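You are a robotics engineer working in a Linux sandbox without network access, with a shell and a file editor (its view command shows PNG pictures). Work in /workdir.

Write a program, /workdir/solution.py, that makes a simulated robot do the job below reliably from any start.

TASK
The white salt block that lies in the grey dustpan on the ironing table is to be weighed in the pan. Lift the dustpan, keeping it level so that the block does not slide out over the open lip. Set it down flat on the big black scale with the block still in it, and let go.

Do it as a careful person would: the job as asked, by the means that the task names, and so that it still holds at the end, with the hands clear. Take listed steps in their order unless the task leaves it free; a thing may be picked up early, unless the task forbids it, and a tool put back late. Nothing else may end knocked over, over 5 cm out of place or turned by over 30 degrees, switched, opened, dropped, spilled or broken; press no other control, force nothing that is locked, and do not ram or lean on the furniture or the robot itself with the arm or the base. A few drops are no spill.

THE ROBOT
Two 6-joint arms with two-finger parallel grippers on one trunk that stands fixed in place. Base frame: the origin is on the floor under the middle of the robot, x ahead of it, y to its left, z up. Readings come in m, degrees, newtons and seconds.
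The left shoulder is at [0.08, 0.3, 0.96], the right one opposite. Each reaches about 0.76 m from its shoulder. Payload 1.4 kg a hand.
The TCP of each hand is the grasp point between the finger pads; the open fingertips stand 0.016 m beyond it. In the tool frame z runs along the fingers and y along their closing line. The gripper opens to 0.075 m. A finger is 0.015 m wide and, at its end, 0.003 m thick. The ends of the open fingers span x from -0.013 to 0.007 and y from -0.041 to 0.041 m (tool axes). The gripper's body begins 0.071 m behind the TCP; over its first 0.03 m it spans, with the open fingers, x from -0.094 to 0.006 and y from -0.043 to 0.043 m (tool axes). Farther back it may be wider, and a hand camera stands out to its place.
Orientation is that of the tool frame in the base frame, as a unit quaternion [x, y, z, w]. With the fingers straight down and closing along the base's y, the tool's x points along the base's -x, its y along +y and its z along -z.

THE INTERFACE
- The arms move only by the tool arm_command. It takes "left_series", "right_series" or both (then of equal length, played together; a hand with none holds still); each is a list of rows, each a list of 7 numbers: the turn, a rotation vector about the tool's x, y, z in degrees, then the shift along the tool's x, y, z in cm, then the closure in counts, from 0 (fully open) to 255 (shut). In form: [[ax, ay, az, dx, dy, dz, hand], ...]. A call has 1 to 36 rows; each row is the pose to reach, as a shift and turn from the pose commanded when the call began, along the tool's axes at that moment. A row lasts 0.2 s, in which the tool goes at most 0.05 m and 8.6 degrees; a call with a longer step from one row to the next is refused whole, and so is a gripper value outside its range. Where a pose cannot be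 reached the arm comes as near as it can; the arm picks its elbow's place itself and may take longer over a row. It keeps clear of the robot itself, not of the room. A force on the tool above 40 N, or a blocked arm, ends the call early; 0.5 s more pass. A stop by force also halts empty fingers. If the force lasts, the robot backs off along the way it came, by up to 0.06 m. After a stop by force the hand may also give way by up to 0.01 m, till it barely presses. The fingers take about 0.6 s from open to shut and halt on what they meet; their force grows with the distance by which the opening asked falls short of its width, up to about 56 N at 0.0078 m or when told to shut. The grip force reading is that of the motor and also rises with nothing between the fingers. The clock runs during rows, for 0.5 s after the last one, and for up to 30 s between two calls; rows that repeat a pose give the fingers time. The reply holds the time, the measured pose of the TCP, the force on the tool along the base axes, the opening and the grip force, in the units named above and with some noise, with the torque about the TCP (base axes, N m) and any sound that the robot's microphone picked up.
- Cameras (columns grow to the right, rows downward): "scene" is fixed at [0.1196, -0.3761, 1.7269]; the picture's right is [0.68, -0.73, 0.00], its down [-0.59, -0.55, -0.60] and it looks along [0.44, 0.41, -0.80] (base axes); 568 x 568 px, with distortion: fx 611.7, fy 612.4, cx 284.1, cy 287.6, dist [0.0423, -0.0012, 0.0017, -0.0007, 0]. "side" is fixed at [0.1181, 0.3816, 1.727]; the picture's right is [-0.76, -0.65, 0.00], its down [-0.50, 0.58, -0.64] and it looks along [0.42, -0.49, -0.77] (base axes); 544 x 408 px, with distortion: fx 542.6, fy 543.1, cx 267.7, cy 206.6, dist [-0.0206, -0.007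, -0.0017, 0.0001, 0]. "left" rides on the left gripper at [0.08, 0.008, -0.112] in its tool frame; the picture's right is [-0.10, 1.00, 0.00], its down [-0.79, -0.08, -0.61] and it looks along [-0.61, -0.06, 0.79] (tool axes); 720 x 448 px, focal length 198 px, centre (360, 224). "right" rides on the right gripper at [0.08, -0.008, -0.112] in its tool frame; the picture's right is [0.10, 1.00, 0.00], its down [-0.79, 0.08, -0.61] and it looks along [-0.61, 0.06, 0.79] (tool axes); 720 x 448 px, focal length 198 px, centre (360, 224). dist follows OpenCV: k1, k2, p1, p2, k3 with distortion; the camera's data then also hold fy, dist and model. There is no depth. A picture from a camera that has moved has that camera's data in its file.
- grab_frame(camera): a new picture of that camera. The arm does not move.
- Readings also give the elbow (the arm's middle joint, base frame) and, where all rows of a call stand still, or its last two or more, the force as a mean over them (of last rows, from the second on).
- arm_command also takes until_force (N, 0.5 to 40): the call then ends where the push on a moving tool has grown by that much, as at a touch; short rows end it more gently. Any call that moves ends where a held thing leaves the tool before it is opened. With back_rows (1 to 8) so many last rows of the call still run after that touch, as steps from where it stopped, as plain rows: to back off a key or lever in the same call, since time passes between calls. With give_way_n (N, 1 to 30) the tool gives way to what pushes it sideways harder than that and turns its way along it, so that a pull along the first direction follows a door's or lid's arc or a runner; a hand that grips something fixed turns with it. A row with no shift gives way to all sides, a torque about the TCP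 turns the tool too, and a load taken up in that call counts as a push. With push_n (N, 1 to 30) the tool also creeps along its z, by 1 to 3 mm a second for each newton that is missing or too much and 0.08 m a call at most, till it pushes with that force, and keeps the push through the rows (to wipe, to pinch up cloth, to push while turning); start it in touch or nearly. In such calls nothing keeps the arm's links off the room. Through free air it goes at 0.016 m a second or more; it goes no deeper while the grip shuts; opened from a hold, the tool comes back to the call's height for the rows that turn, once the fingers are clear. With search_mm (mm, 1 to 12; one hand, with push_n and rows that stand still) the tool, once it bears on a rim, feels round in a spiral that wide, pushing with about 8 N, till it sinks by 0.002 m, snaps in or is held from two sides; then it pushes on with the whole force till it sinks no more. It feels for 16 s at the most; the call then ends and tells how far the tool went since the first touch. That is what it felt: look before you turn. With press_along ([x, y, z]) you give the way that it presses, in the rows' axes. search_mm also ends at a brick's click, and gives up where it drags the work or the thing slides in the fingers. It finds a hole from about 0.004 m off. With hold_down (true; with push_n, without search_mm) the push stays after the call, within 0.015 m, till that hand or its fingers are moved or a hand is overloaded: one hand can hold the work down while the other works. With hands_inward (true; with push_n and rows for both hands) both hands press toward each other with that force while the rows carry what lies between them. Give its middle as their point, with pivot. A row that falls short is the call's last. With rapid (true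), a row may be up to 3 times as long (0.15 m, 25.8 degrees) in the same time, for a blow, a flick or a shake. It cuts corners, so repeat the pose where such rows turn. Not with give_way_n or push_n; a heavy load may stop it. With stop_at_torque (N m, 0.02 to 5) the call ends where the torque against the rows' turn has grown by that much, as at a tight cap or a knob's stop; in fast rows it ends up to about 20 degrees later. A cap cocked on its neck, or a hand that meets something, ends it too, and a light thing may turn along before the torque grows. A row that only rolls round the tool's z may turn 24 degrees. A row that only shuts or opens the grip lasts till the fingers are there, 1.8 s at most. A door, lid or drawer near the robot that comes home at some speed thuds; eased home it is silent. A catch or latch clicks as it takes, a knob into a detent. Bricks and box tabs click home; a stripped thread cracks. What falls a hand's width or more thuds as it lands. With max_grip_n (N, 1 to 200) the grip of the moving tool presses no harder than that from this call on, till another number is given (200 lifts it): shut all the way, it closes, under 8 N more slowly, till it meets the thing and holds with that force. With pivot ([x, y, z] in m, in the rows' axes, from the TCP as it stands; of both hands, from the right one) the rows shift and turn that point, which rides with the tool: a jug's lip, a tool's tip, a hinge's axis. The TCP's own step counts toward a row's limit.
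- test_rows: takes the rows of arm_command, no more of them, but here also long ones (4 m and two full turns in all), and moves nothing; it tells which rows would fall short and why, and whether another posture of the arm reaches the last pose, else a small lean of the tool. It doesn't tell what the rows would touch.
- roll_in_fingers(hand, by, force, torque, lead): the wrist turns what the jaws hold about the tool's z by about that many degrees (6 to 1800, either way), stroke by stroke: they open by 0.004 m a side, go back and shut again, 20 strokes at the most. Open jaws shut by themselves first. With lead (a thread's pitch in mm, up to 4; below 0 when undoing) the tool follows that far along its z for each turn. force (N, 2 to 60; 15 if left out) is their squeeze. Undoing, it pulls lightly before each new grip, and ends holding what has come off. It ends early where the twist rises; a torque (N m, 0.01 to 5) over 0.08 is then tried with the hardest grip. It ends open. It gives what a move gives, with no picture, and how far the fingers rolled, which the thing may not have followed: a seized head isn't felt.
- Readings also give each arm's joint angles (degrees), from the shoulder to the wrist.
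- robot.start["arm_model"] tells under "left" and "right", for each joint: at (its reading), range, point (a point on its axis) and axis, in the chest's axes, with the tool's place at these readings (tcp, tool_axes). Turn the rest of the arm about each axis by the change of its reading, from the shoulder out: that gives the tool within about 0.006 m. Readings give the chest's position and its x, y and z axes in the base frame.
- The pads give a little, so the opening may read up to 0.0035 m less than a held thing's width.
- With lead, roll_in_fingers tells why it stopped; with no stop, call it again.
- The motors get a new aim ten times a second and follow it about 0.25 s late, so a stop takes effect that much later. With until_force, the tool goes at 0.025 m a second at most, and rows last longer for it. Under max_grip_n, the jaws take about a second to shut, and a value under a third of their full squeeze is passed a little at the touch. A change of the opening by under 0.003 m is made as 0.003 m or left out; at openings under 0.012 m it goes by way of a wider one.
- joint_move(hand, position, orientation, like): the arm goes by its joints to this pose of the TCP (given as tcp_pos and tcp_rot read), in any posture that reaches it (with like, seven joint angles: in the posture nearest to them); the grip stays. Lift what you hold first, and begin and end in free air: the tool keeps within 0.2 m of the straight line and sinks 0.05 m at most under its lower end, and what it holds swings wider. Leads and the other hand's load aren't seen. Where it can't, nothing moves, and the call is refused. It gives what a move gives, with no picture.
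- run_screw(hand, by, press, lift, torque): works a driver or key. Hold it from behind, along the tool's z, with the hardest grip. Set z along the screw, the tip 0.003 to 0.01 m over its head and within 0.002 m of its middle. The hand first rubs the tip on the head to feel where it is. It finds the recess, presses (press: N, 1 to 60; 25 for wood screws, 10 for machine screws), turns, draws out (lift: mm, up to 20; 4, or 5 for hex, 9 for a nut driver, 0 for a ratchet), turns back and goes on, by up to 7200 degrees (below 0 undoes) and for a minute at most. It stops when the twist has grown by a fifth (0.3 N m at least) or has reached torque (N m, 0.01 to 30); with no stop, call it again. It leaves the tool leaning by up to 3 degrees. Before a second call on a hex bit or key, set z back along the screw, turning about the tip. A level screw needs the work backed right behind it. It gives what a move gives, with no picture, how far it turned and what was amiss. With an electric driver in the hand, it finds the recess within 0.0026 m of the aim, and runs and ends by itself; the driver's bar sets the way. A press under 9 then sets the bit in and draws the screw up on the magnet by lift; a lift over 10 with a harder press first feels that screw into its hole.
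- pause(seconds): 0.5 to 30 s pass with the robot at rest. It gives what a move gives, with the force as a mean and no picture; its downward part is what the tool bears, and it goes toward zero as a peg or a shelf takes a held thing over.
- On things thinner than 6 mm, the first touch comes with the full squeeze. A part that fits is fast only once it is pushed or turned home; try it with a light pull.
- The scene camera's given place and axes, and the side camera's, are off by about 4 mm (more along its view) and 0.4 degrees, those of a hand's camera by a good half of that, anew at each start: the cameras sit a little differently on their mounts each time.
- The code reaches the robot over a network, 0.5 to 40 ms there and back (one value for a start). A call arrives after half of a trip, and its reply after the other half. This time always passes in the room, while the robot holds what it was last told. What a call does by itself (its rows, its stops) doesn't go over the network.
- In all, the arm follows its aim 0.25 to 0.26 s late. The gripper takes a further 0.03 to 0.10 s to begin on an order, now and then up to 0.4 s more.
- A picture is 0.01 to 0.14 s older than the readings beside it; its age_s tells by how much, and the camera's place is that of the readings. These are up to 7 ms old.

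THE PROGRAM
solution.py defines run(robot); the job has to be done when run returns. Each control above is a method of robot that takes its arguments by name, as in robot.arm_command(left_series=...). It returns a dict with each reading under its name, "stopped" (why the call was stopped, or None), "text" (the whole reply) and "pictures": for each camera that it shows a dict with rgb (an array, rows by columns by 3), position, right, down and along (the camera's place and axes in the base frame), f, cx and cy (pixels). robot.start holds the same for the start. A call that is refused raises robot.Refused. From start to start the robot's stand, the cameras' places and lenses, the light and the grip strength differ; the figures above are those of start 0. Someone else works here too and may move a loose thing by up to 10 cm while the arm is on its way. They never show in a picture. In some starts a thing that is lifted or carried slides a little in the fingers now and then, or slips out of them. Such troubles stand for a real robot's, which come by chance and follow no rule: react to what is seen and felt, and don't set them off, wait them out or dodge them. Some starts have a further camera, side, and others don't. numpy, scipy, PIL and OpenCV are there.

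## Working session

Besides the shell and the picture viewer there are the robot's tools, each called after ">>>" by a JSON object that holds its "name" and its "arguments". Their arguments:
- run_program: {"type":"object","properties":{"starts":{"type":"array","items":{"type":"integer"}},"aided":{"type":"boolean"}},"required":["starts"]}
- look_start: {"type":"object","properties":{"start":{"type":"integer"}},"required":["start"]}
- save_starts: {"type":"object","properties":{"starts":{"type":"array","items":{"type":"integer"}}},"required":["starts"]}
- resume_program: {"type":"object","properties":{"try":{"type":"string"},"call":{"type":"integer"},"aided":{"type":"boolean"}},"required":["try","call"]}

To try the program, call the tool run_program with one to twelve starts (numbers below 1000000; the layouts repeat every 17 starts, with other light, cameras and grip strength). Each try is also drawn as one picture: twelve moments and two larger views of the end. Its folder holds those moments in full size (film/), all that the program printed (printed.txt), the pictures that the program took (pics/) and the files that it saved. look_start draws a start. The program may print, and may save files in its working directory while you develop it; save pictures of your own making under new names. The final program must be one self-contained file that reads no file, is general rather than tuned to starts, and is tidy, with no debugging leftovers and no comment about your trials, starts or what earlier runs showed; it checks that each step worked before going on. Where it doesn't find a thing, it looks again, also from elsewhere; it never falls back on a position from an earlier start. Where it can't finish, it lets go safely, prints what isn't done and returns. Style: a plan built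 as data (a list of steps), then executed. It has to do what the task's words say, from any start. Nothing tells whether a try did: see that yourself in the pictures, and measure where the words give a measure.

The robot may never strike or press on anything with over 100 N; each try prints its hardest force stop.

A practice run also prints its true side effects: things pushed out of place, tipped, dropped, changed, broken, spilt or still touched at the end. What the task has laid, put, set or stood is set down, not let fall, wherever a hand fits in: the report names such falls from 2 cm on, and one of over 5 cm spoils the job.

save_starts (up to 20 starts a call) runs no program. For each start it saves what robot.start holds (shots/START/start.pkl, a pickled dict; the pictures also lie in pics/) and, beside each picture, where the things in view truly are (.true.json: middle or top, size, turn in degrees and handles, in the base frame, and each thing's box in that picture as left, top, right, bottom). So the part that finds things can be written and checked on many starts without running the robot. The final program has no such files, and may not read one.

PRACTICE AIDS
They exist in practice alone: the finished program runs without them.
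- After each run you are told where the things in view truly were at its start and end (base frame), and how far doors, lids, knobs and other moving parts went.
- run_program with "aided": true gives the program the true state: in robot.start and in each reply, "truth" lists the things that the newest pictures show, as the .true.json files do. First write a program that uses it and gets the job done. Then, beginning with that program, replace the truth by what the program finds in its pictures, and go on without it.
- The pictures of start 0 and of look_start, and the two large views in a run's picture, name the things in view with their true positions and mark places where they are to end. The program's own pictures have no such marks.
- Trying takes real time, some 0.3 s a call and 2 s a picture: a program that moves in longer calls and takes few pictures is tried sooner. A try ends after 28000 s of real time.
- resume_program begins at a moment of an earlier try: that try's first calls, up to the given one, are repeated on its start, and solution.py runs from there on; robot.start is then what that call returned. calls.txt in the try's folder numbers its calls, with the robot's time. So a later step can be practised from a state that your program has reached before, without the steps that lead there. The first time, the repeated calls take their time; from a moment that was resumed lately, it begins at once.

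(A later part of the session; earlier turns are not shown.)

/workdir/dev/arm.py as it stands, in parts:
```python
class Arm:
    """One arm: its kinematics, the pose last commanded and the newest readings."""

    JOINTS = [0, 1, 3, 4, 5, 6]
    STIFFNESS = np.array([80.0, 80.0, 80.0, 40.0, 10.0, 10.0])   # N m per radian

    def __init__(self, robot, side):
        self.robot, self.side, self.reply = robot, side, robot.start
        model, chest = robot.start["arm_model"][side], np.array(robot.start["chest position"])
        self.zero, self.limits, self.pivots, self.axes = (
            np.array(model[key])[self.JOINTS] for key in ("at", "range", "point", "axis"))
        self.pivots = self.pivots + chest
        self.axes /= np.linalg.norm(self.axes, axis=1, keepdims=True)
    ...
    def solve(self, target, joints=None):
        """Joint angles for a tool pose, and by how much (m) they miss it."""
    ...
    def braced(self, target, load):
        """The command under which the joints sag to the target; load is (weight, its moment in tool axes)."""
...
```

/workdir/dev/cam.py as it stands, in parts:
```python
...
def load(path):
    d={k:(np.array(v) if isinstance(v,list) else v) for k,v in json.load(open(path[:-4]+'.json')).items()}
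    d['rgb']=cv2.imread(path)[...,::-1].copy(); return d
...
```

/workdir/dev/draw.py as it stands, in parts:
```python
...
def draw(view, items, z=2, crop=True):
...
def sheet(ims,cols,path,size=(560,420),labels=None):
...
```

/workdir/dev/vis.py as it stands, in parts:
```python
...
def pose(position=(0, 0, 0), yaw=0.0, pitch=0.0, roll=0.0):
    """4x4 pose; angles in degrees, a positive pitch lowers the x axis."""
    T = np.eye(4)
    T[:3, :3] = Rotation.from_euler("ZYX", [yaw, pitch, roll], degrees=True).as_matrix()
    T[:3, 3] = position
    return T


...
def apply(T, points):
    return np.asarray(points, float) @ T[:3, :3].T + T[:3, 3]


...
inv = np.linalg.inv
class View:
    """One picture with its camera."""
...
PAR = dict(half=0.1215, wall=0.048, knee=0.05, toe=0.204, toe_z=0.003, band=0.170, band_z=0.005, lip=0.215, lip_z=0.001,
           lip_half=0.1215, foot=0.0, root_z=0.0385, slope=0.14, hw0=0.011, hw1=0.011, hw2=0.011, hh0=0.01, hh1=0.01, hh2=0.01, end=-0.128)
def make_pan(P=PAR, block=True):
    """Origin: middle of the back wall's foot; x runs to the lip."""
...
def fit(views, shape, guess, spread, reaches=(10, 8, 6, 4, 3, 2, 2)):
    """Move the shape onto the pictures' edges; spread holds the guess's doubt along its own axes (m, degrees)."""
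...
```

View /workdir/dev/v.png

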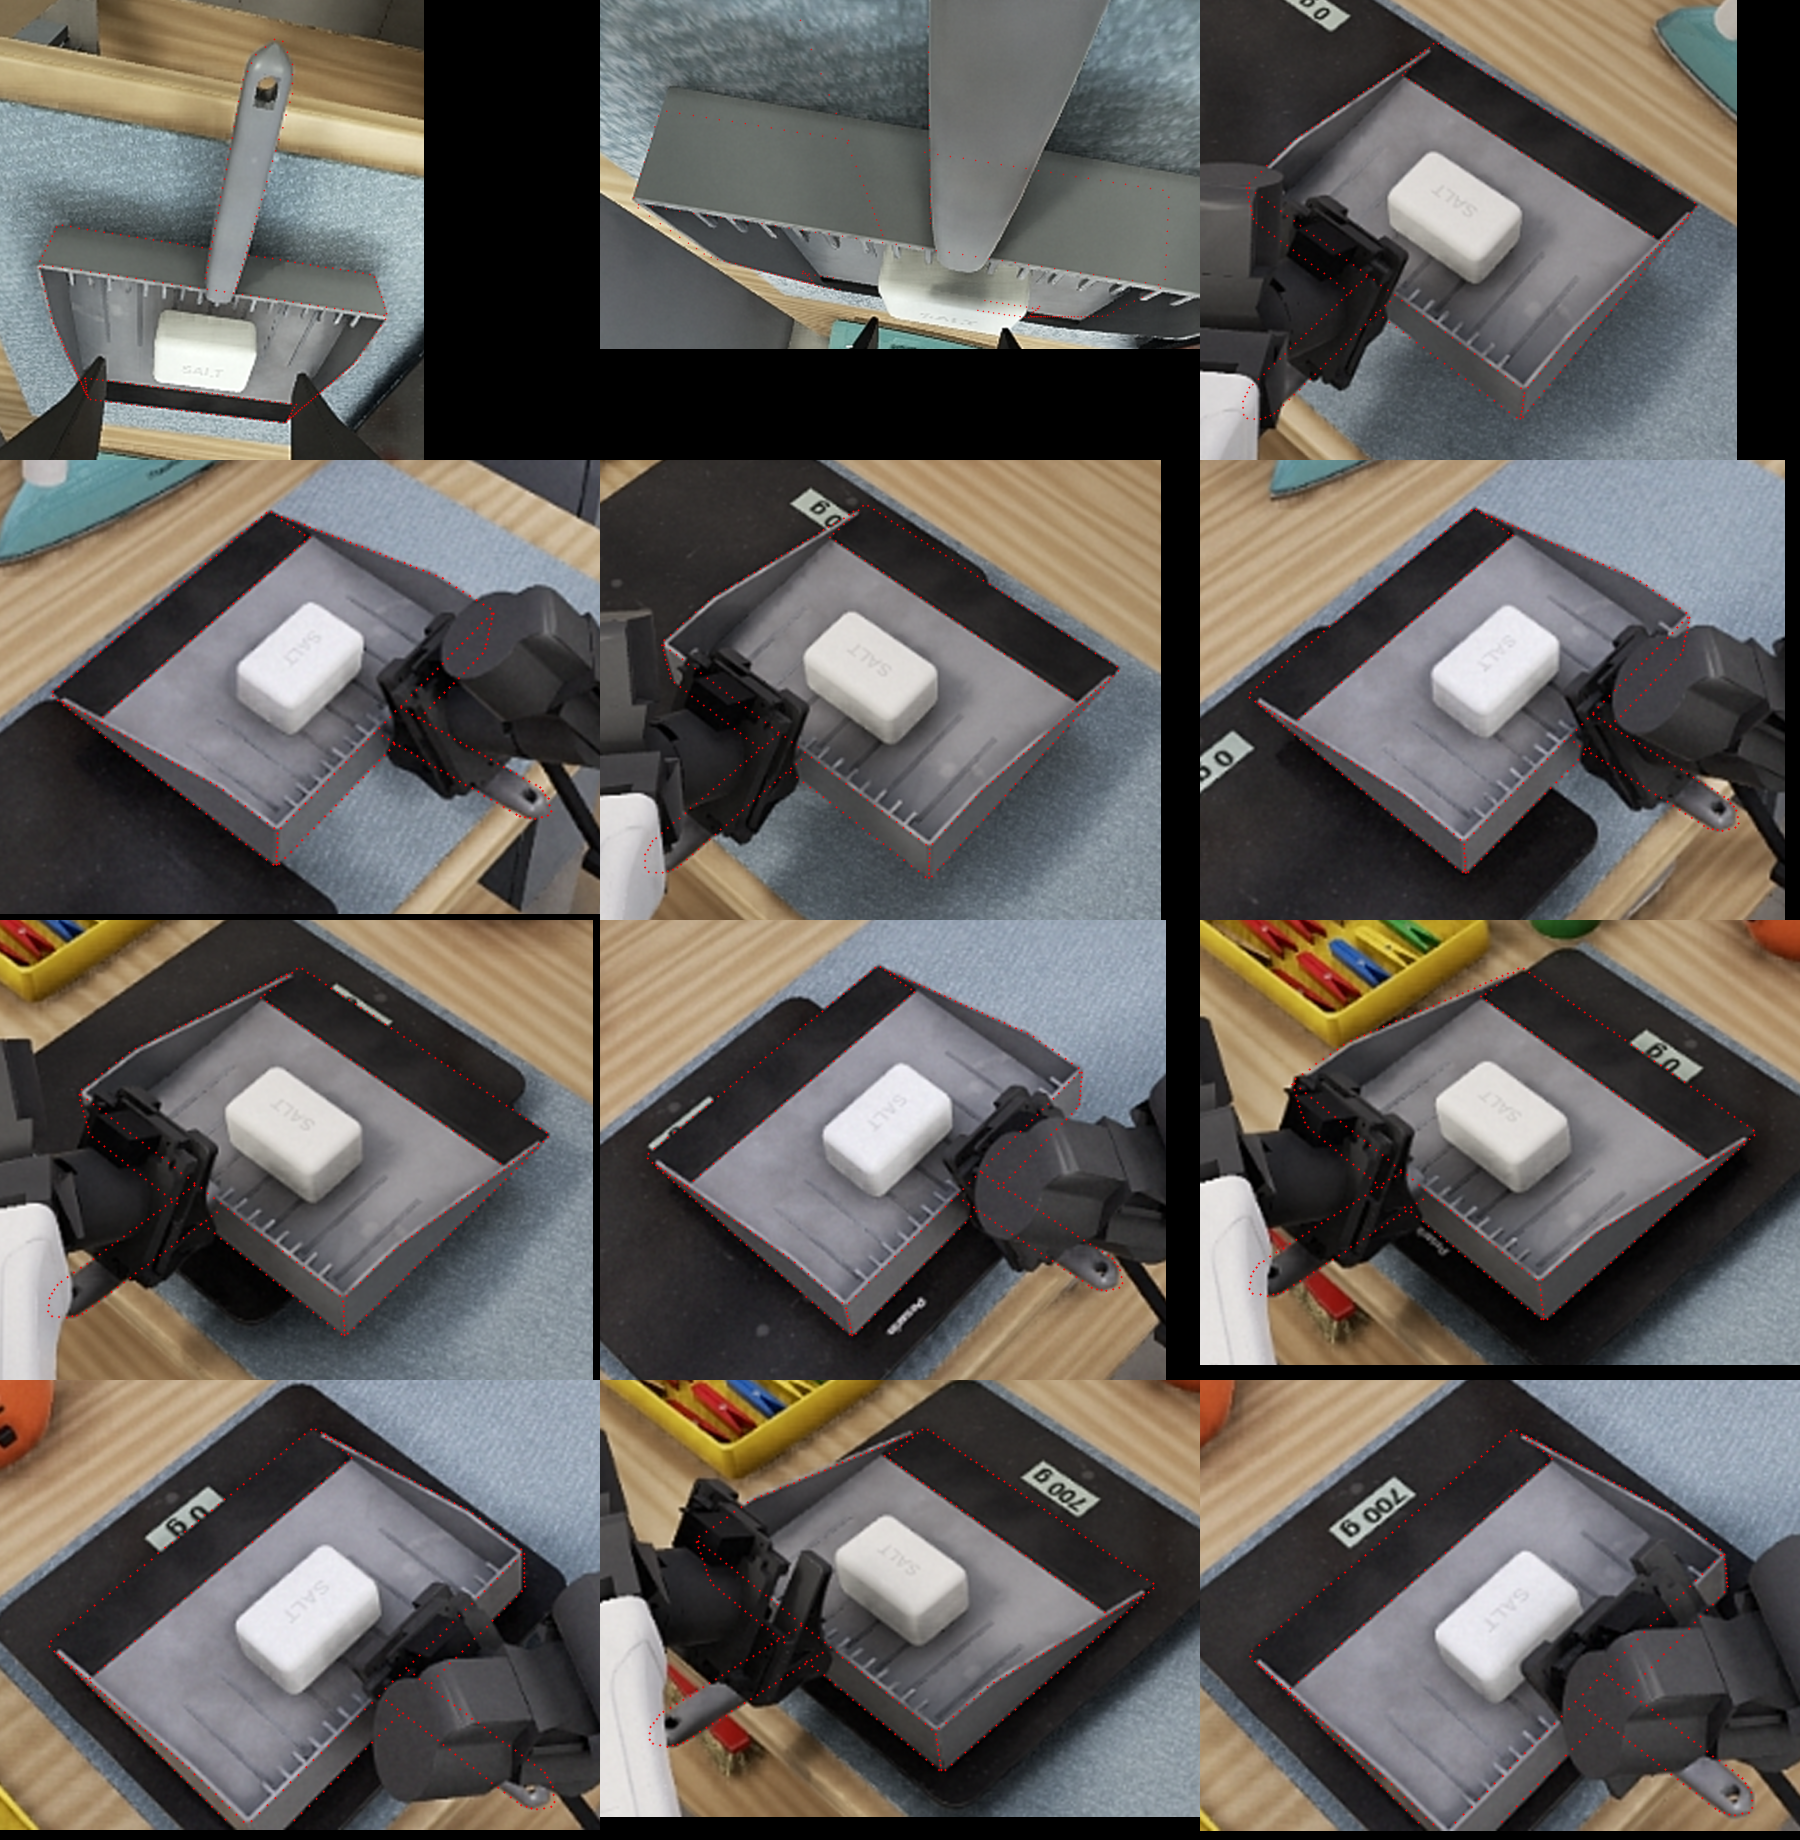

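```bash
cd /workdir; cat > dev/opt.py <<'E'
import sys,time,types; sys.path.insert(0,'dev')
import pickle; from draw import *; from cam import load
np.set_printoptions(precision=4,suppress=True,linewidth=160)
F=pickle.load(open('dev/fits.pkl','rb'))
data=[[v,T,[.01,.01,.01,.3,.3,.3],1] for v,T,S,s,s2 in F[::2]+F[1::4]]
L,s=pickle.load(open('runs/006_start0/log.pkl','rb'))
for e in [L[i] for i in (0,1,2,3,6,8,9,12)]: data.append([View(e['pics']['right']),e['pan'],[.01,.01,.01,3,3,3],2])
L,s=pickle.load(open('runs/006_start10/log.pkl','rb'))
data.append([View(L[0]['pics']['right']),pose([.465,-.207,.916],-2.5,-10.9,1.3),[.01,.01,.01,3,3,3],3])
for f,T in [('003_start0/pics/007_right',pose([.4786,-.171,.8777],-.45,1.7,1.76)),('003_start0/pics/010_right',pose([.4789,-.1716,.8787],-.5,2.1,1.75)),('002_start0/pics/012_right',pose([.4779,-.172,.8866],-1.56,2.66,1.73))]:
    data.append([View(load(f'runs/{f}.png')),T,[.01,.01,.01,3,3,3],3])
def ev(P,upd=False):
    sh=make_pan(P); t=[]
    for d in data:
        T,s=fit([d[0]],sh,d[1],d[2],(3,2,2)); t.append(s)
        if upd: d[1]=T
    return np.average(t,weights=[d[3] for d in data]),t
P=dict(PAR); best,t=ev(P,True); print(best,np.round(t,2))
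for rnd,st in enumerate([.001,.001,.0005,.0005]):
    for k in P:
        if k in('lip_half',): continue
        h=st*(10 if k=='slope' else 1)
        for sg in (1,-1):
            moved=False
            while True:
                Q=dict(P); Q[k]+=sg*h; v,_=ev(Q)
                if v>best+2e-4: P,best,moved=Q,v,True
                else: break
            if moved: break
    best,t=ev(P,True); print(best,{k:round(v,4) for k,v in P.items()},flush=True)
print(np.round(t,2))
sh=make_pan(P); sheet([draw(d[0],[(sh,d[1])],3) for d in data[-12:]],3,'dev/v.png',(620,440))
E
timeout 570 python3 dev/opt.py
```

```text
0.6947436697862508 [0.68 0.76 0.76 0.65 0.75 0.75 0.64 0.7  0.77 0.78 0.59 0.72 0.6  0.75 0.77 0.77 0.81 0.73 0.65 0.72 0.74 0.61 0.79 0.78 0.78 0.76 0.72 0.63 0.64 0.68 0.67
 0.7  0.7  0.78 0.72 0.66 0.66 0.52]
0.7242431159200551 {'half': 0.1215, 'wall': 0.047, 'knee': 0.051, 'toe': 0.204, 'toe_z': 0.003, 'band': 0.17, 'band_z': 0.006, 'lip': 0.215, 'lip_z': 0.001, 'lip_half': 0.1215, 'foot': 0.0, 'root_z': 0.0395, 'slope': 0.12, 'hw0': 0.011, 'hw1': 0.012, 'hw2': 0.011, 'hh0': 0.01, 'hh1': 0.01, 'hh2': 0.01, 'end': -0.128}
0.7351915699072245 {'half': 0.1215, 'wall': 0.047, 'knee': 0.052, 'toe': 0.205, 'toe_z': 0.003, 'band': 0.17, 'band_z': 0.006, 'lip': 0.215, 'lip_z': 0.001, 'lip_half': 0.1215, 'foot': 0.0, 'root_z': 0.0405, 'slope': 0.11, 'hw0': 0.012, 'hw1': 0.012, 'hw2': 0.011, 'hh0': 0.01, 'hh1': 0.01, 'hh2': 0.01, 'end': -0.128}
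0.7381489618662798 {'half': 0.1215, 'wall': 0.047, 'knee': 0.0515, 'toe': 0.205, 'toe_z': 0.003, 'band': 0.17, 'band_z': 0.006, 'lip': 0.215, 'lip_z': 0.001, 'lip_half': 0.1215, 'foot': 0.0, 'root_z': 0.0405, 'slope': 0.11, 'hw0': 0.0115, 'hw1': 0.012, 'hw2': 0.0105, 'hh0': 0.01, 'hh1': 0.01, 'hh2': 0.01, 'end': -0.127}
0.7414405606430056 {'half': 0.121, 'wall': 0.047, 'knee': 0.0515, 'toe': 0.2045, 'toe_z': 0.003, 'band': 0.17, 'band_z': 0.006, 'lip': 0.215, 'lip_z': 0.001, 'lip_half': 0.1215, 'foot': 0.0, 'root_z': 0.041, 'slope': 0.11, 'hw0': 0.0115, 'hw1': 0.012, 'hw2': 0.0105, 'hh0': 0.01, 'hh1': 0.0105, 'hh2': 0.01, 'end': -0.126}
[0.72 0.79 0.79 0.69 0.79 0.76 0.68 0.72 0.8  0.81 0.61 0.75 0.59 0.78 0.81 0.81 0.85 0.74 0.65 0.75 0.76 0.64 0.83 0.79 0.8  0.78 0.76 0.73 0.69 0.74 0.74
 0.78 0.79 0.84 0.74 0.76 0.75 0.56]
```

View /workdir/dev/v.png

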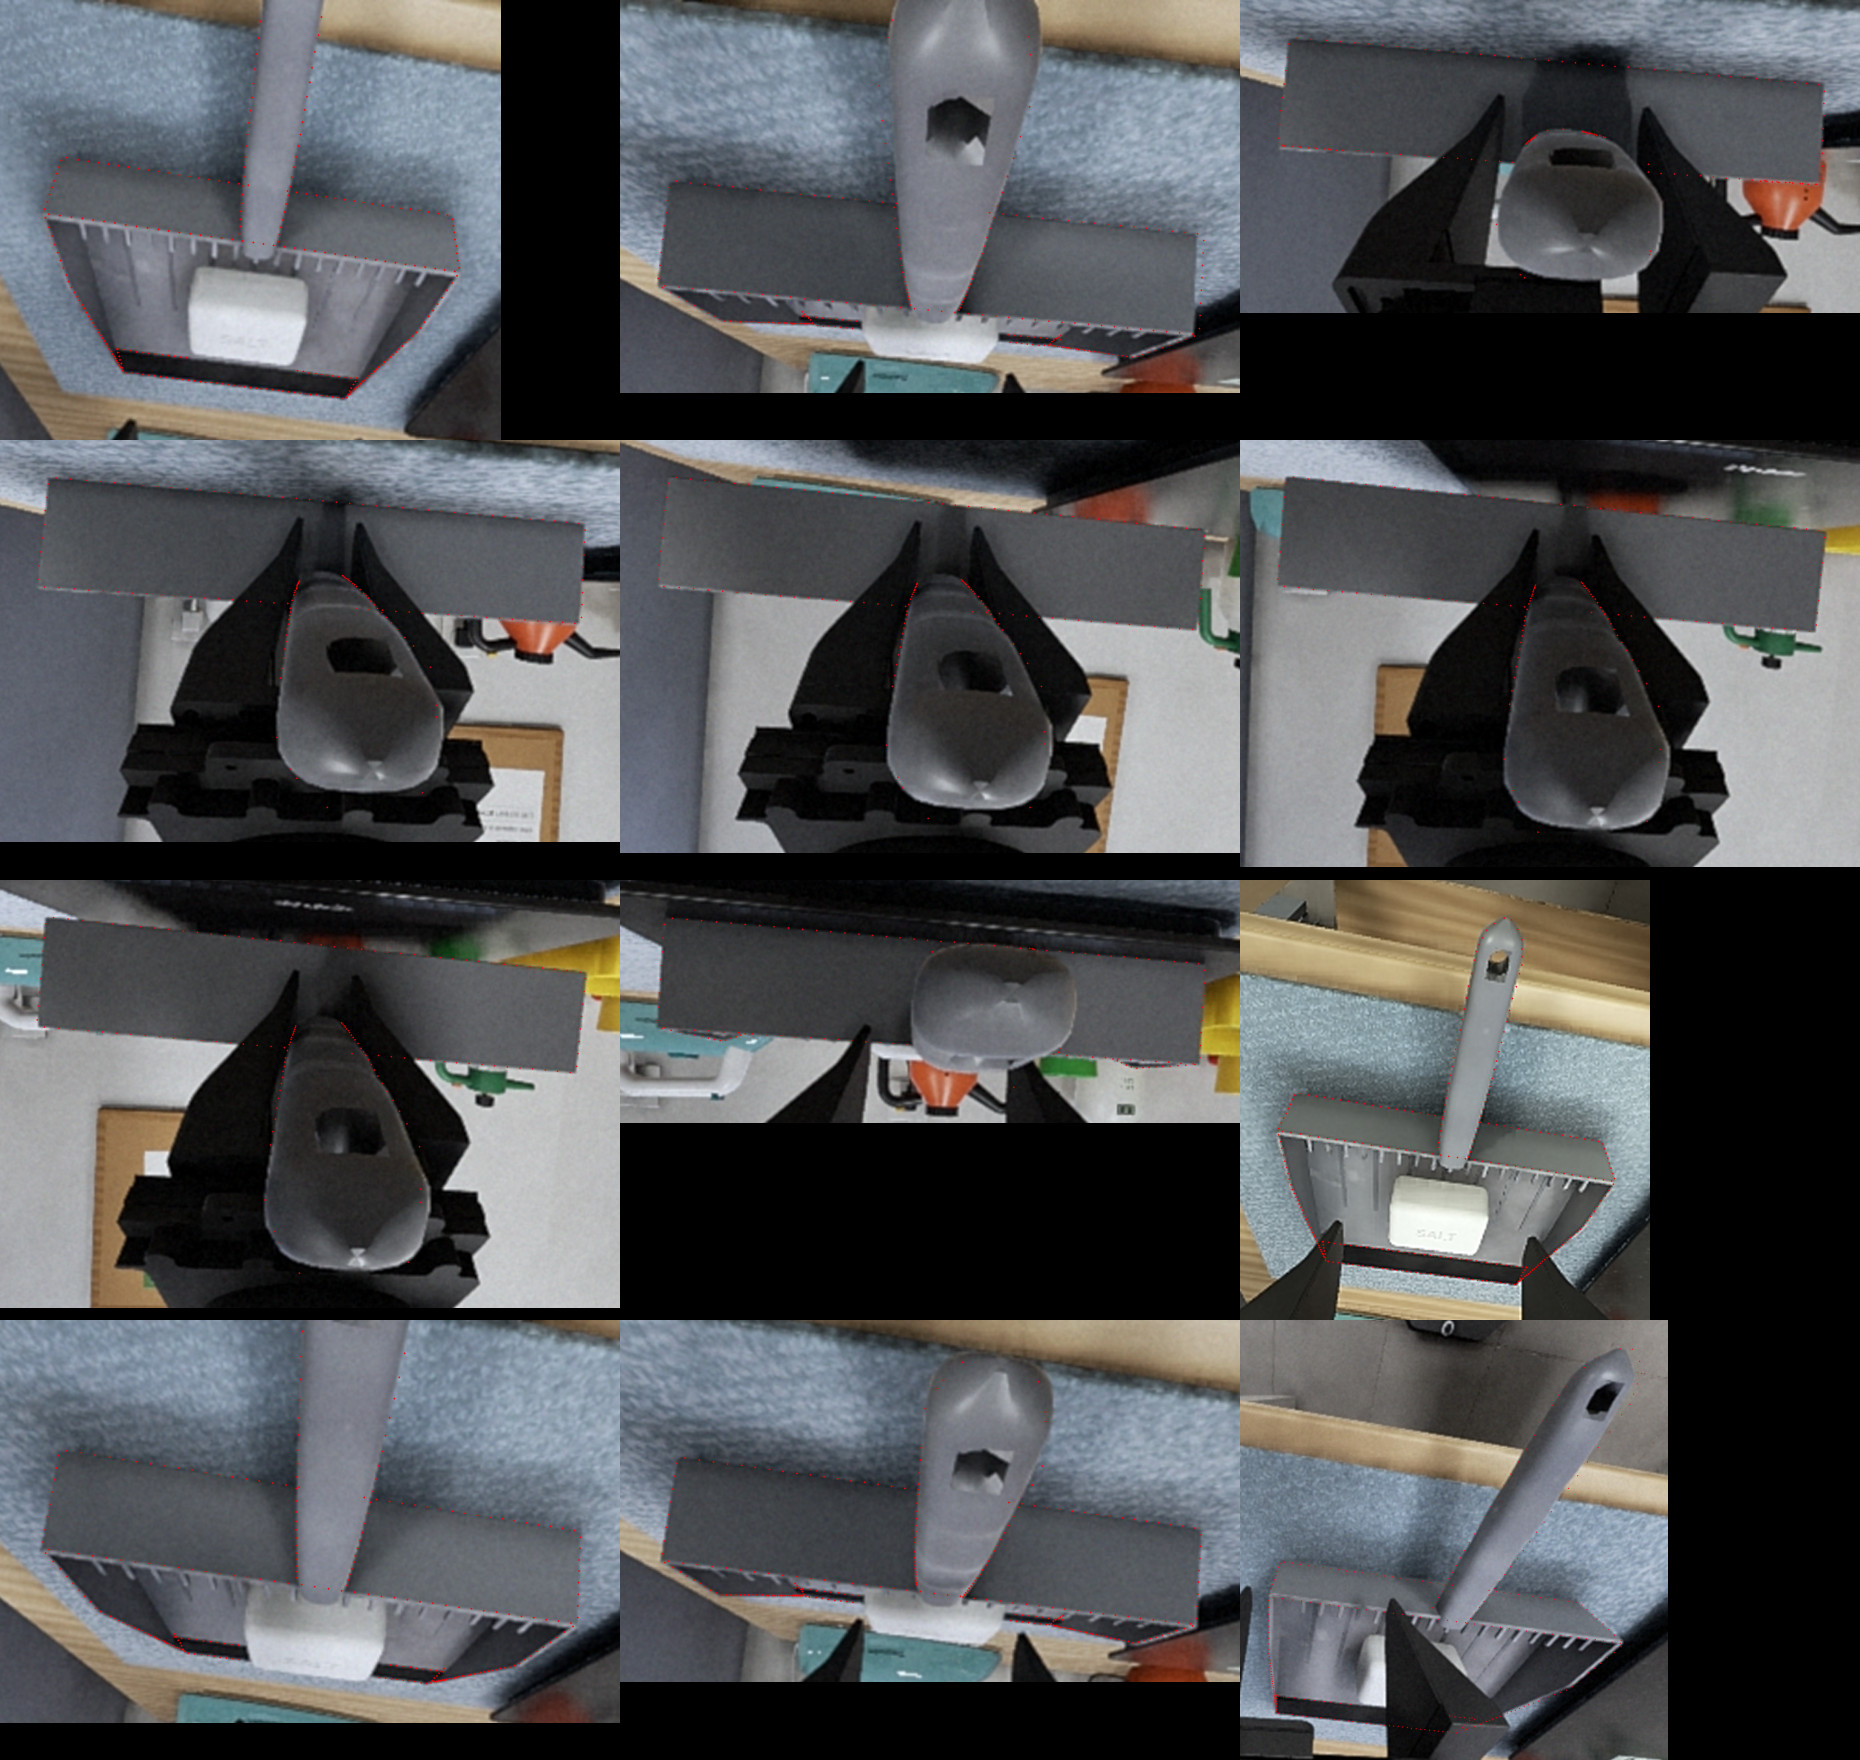

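```bash
cd /workdir; sed -i 's/80.0, 80.0, 80.0, 40.0, 10.0, 10.0/80.0, 80.0, 80.0, 10.0, 10.0, 10.0/' dev/arm.py; cat > dev/t5.py <<'E'
import sys,time,types; sys.path.insert(0,'dev')
import pickle; from draw import *
exec(open('dev/arm.py').read())
np.set_printoptions(precision=0,suppress=True,linewidth=160)
s=pickle.load(open('shots/0/start.pkl','rb')); A=Arm(types.SimpleNamespace(start=s),'right')
FLIP=np.diag([-1.,1,-1,1])
def ok(T):
    q,e=A.solve(T); return e<1e-3 and q[2]>20 and np.all(q>A.limits[:,0]+2) and np.all(q<A.limits[:,1]-2),q
for lean in (42,52,62):
  for yaw in (0,12,25):
    G=pose([-.022,0,.03],pitch=-lean)@FLIP; load=6.6*np.r_[1,apply(inv(G),[.075,0,.025])]; out=[]
    for x in (.502,.552,.602):
        for y in np.arange(0.05,.4,.01):
            P=pose([x,y,.925],yaw)@pose([-.105,0,0],pitch=-2)
            a,q=ok(A.braced(P@G,load)); b,_=ok(pose([0,0,-.015])@P@G)
            if not(a and b): break
        out.append((x,round(y-.01,2),q))
    print(lean,yaw,out)
for x in (.33,.428,.478,.578):
  for y in (-.32,-.2,0,.17):
    print(x,y,[(l,ok(pose([x,y,.886])@pose([dx,0,z],pitch=-l)@FLIP)[0]) for l,dx,z in [(25,-.07,.2),(35,-.07,.18),(42,-.04,.1),(52,-.04,.1),(64,-.04,.1),(42,-.022,.03),(52,-.022,.03),(64,-.022,.03)]])
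E
python3 dev/t5.py | sed 's/np.True_/Y/g;s/np.False_/-/g;s/np.float64//g;s/False/-/g;s/array//g'
```

```text
42 0 [(0.502, (0.16), ([ 64.,  62.,  14.,  72., 134.,  56.])), (0.552, (0.14), ([ 58.,  62.,  14.,  66., 131.,  49.])), (0.602, (0.11), ([ 52.,  63.,  14.,  62., 128.,  42.]))]
42 12 [(0.502, (0.21), ([ 64.,  62.,  14.,  62., 128.,  42.])), (0.552, (0.19), ([ 58.,  63.,  14.,  58., 124.,  37.])), (0.602, (0.16), ([ 52.,  63.,  14.,  54., 120.,  31.]))]
42 25 [(0.502, (0.26), ([ 63.,  63.,  14.,  53., 118.,  29.])), (0.552, (0.23), ([ 56.,  60.,  20.,  48., 114.,  24.])), (0.602, (0.2), ([ 50.,  63.,  14.,  48., 109.,  19.]))]
52 0 [(0.502, (0.19), ([ 68.,  65.,  14.,  64., 145.,  54.])), (0.552, (0.17), ([ 62.,  65.,  14.,  58., 141.,  48.])), (0.602, (0.15), ([ 56.,  65.,  14.,  52., 137.,  41.]))]
52 12 [(0.502, (0.25), ([ 68.,  65.,  14.,  51., 137.,  40.])), (0.552, (0.23), ([ 62.,  65.,  14.,  47., 133.,  35.])), (0.602, (0.2), ([ 56.,  64.,  17.,  42., 128.,  30.]))]
52 25 [(0.502, (0.3), ([ 66.,  65.,  14.,  41., 126.,  27.])), (0.552, (0.28), ([ 60.,  66.,  14.,  38., 121.,  23.])), (0.602, (0.25), ([ 55.,  66.,  14.,  35., 116.,  18.]))]
62 0 [(0.502, (0.21), ([ 71.,  67.,  14.,  55., 155.,  51.])), (0.552, (0.2), ([ 65.,  68.,  14.,  47., 151.,  43.])), (0.602, (0.18), ([ 60.,  68.,  14.,  41., 146.,  37.]))]
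62 12 [(0.502, (0.28), ([ 71.,  68.,  14.,  39., 145.,  35.])), (0.552, (0.27), ([ 66.,  71.,   9.,  35., 140.,  30.])), (0.602, (0.24), ([ 60.,  69.,  14.,  30., 135.,  26.]))]
62 25 [(0.502, (0.34), ([ 69.,  69.,  14.,  27., 132.,  23.])), (0.552, (0.32), ([ 64.,  69.,  14.,  24., 127.,  19.])), (0.602, (0.29), ([ 58.,  68.,  17.,  20., 122.,  16.]))]
0.33 -0.32 [(25, Y), (35, Y), (42, Y), (52, Y), (64, Y), (42, Y), (52, Y), (64, Y)]
0.33 -0.2 [(25, Y), (35, Y), (42, Y), (52, Y), (64, Y), (42, Y), (52, Y), (64, Y)]
0.33 0 [(25, -), (35, Y), (42, Y), (52, Y), (64, Y), (42, Y), (52, Y), (64, Y)]
0.33 0.17 [(25, -), (35, -), (42, -), (52, Y), (64, Y), (42, Y), (52, Y), (64, Y)]
0.428 -0.32 [(25, Y), (35, Y), (42, Y), (52, Y), (64, Y), (42, Y), (52, Y), (64, Y)]
0.428 -0.2 [(25, Y), (35, Y), (42, Y), (52, Y), (64, Y), (42, Y), (52, Y), (64, Y)]
0.428 0 [(25, -), (35, Y), (42, Y), (52, Y), (64, Y), (42, Y), (52, Y), (64, Y)]
0.428 0.17 [(25, -), (35, -), (42, -), (52, -), (64, Y), (42, -), (52, Y), (64, Y)]
0.478 -0.32 [(25, Y), (35, Y), (42, Y), (52, Y), (64, Y), (42, Y), (52, Y), (64, Y)]
0.478 -0.2 [(25, Y), (35, Y), (42, Y), (52, Y), (64, Y), (42, Y), (52, Y), (64, Y)]
0.478 0 [(25, -), (35, Y), (42, Y), (52, Y), (64, Y), (42, Y), (52, Y), (64, Y)]
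0.478 0.17 [(25, -), (35, -), (42, -), (52, -), (64, Y), (42, -), (52, Y), (64, Y)]
0.578 -0.32 [(25, -), (35, Y), (42, Y), (52, Y), (64, Y), (42, Y), (52, Y), (64, Y)]
0.578 -0.2 [(25, -), (35, Y), (42, Y), (52, Y), (64, Y), (42, Y), (52, Y), (64, Y)]
0.578 0 [(25, -), (35, -), (42, Y), (52, Y), (64, Y), (42, Y), (52, Y), (64, Y)]
0.578 0.17 [(25, -), (35, -), (42, -), (52, -), (64, -), (42, -), (52, -), (64, -)]
```

>>> {"name": "save_starts", "arguments": {"starts": [101,202,303,404,505,606,707,808,909,1010,1111,1212,1313,1414,1515,1616,1717,31818,421919,552020]}}

```text
shots/101: start.pkl, pics/000_scene.true.json, pics/000_right.true.json, pics/000_left.true.json, pics/000_side.true.json
shots/202: start.pkl, pics/000_scene.true.json, pics/000_right.true.json, pics/000_left.true.json, pics/000_side.true.json
shots/303: start.pkl, pics/000_scene.true.json, pics/000_right.true.json, pics/000_left.true.json, pics/000_side.true.json
shots/404: start.pkl, pics/000_scene.true.json, pics/000_right.true.json, pics/000_left.true.json, pics/000_side.true.json
shots/505: start.pkl, pics/000_scene.true.json, pics/000_right.true.json, pics/000_left.true.json, pics/000_side.true.json
shots/606: start.pkl, pics/000_scene.true.json, pics/000_right.true.json, pics/000_left.true.json, pics/000_side.true.json
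shots/707: start.pkl, pics/000_scene.true.json, pics/000_right.true.json, pics/000_left.true.json, pics/000_side.true.json
shots/808: start.pkl, pics/000_scene.true.json, pics/000_right.true.json, pics/000_left.true.json, pics/000_side.true.json
shots/909: start.pkl, pics/000_scene.true.json, pics/000_right.true.json, pics/000_left.true.json, pics/000_side.true.json
shots/1010: start.pkl, pics/000_scene.true.json, pics/000_right.true.json, pics/000_left.true.json, pics/000_side.true.json
shots/1111: start.pkl, pics/000_scene.true.json, pics/000_right.true.json, pics/000_left.true.json, pics/000_side.true.json
shots/1212: start.pkl, pics/000_scene.true.json, pics/000_right.true.json, pics/000_left.true.json, pics/000_side.true.json
shots/1313: start.pkl, pics/000_scene.true.json, pics/000_right.true.json, pics/000_left.true.json, pics/000_side.true.json
shots/1414: start.pkl, pics/000_scene.true.json, pics/000_right.true.json, pics/000_left.true.json, pics/000_side.true.json
shots/1515: start.pkl, pics/000_scene.true.json, pics/000_right.true.json, pics/000_left.true.json, pics/000_side.true.json
shots/1616: start.pkl, pics/000_scene.true.json, pics/000_right.true.json, pics/000_left.true.json, pics/000_side.true.json
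shots/1717: start.pkl, pics/000_scene.true.json, pics/000_right.true.json, pics/000_left.true.json, pics/000_side.true.json
shots/31818: start.pkl, pics/000_scene.true.json, pics/000_right.true.json, pics/000_left.true.json, pics/000_side.true.json
shots/421919: start.pkl, pics/000_scene.true.json, pics/000_right.true.json, pics/000_left.true.json, pics/000_side.true.json
shots/552020: start.pkl, pics/000_scene.true.json, pics/000_right.true.json, pics/000_left.true.json, pics/000_side.true.json
```

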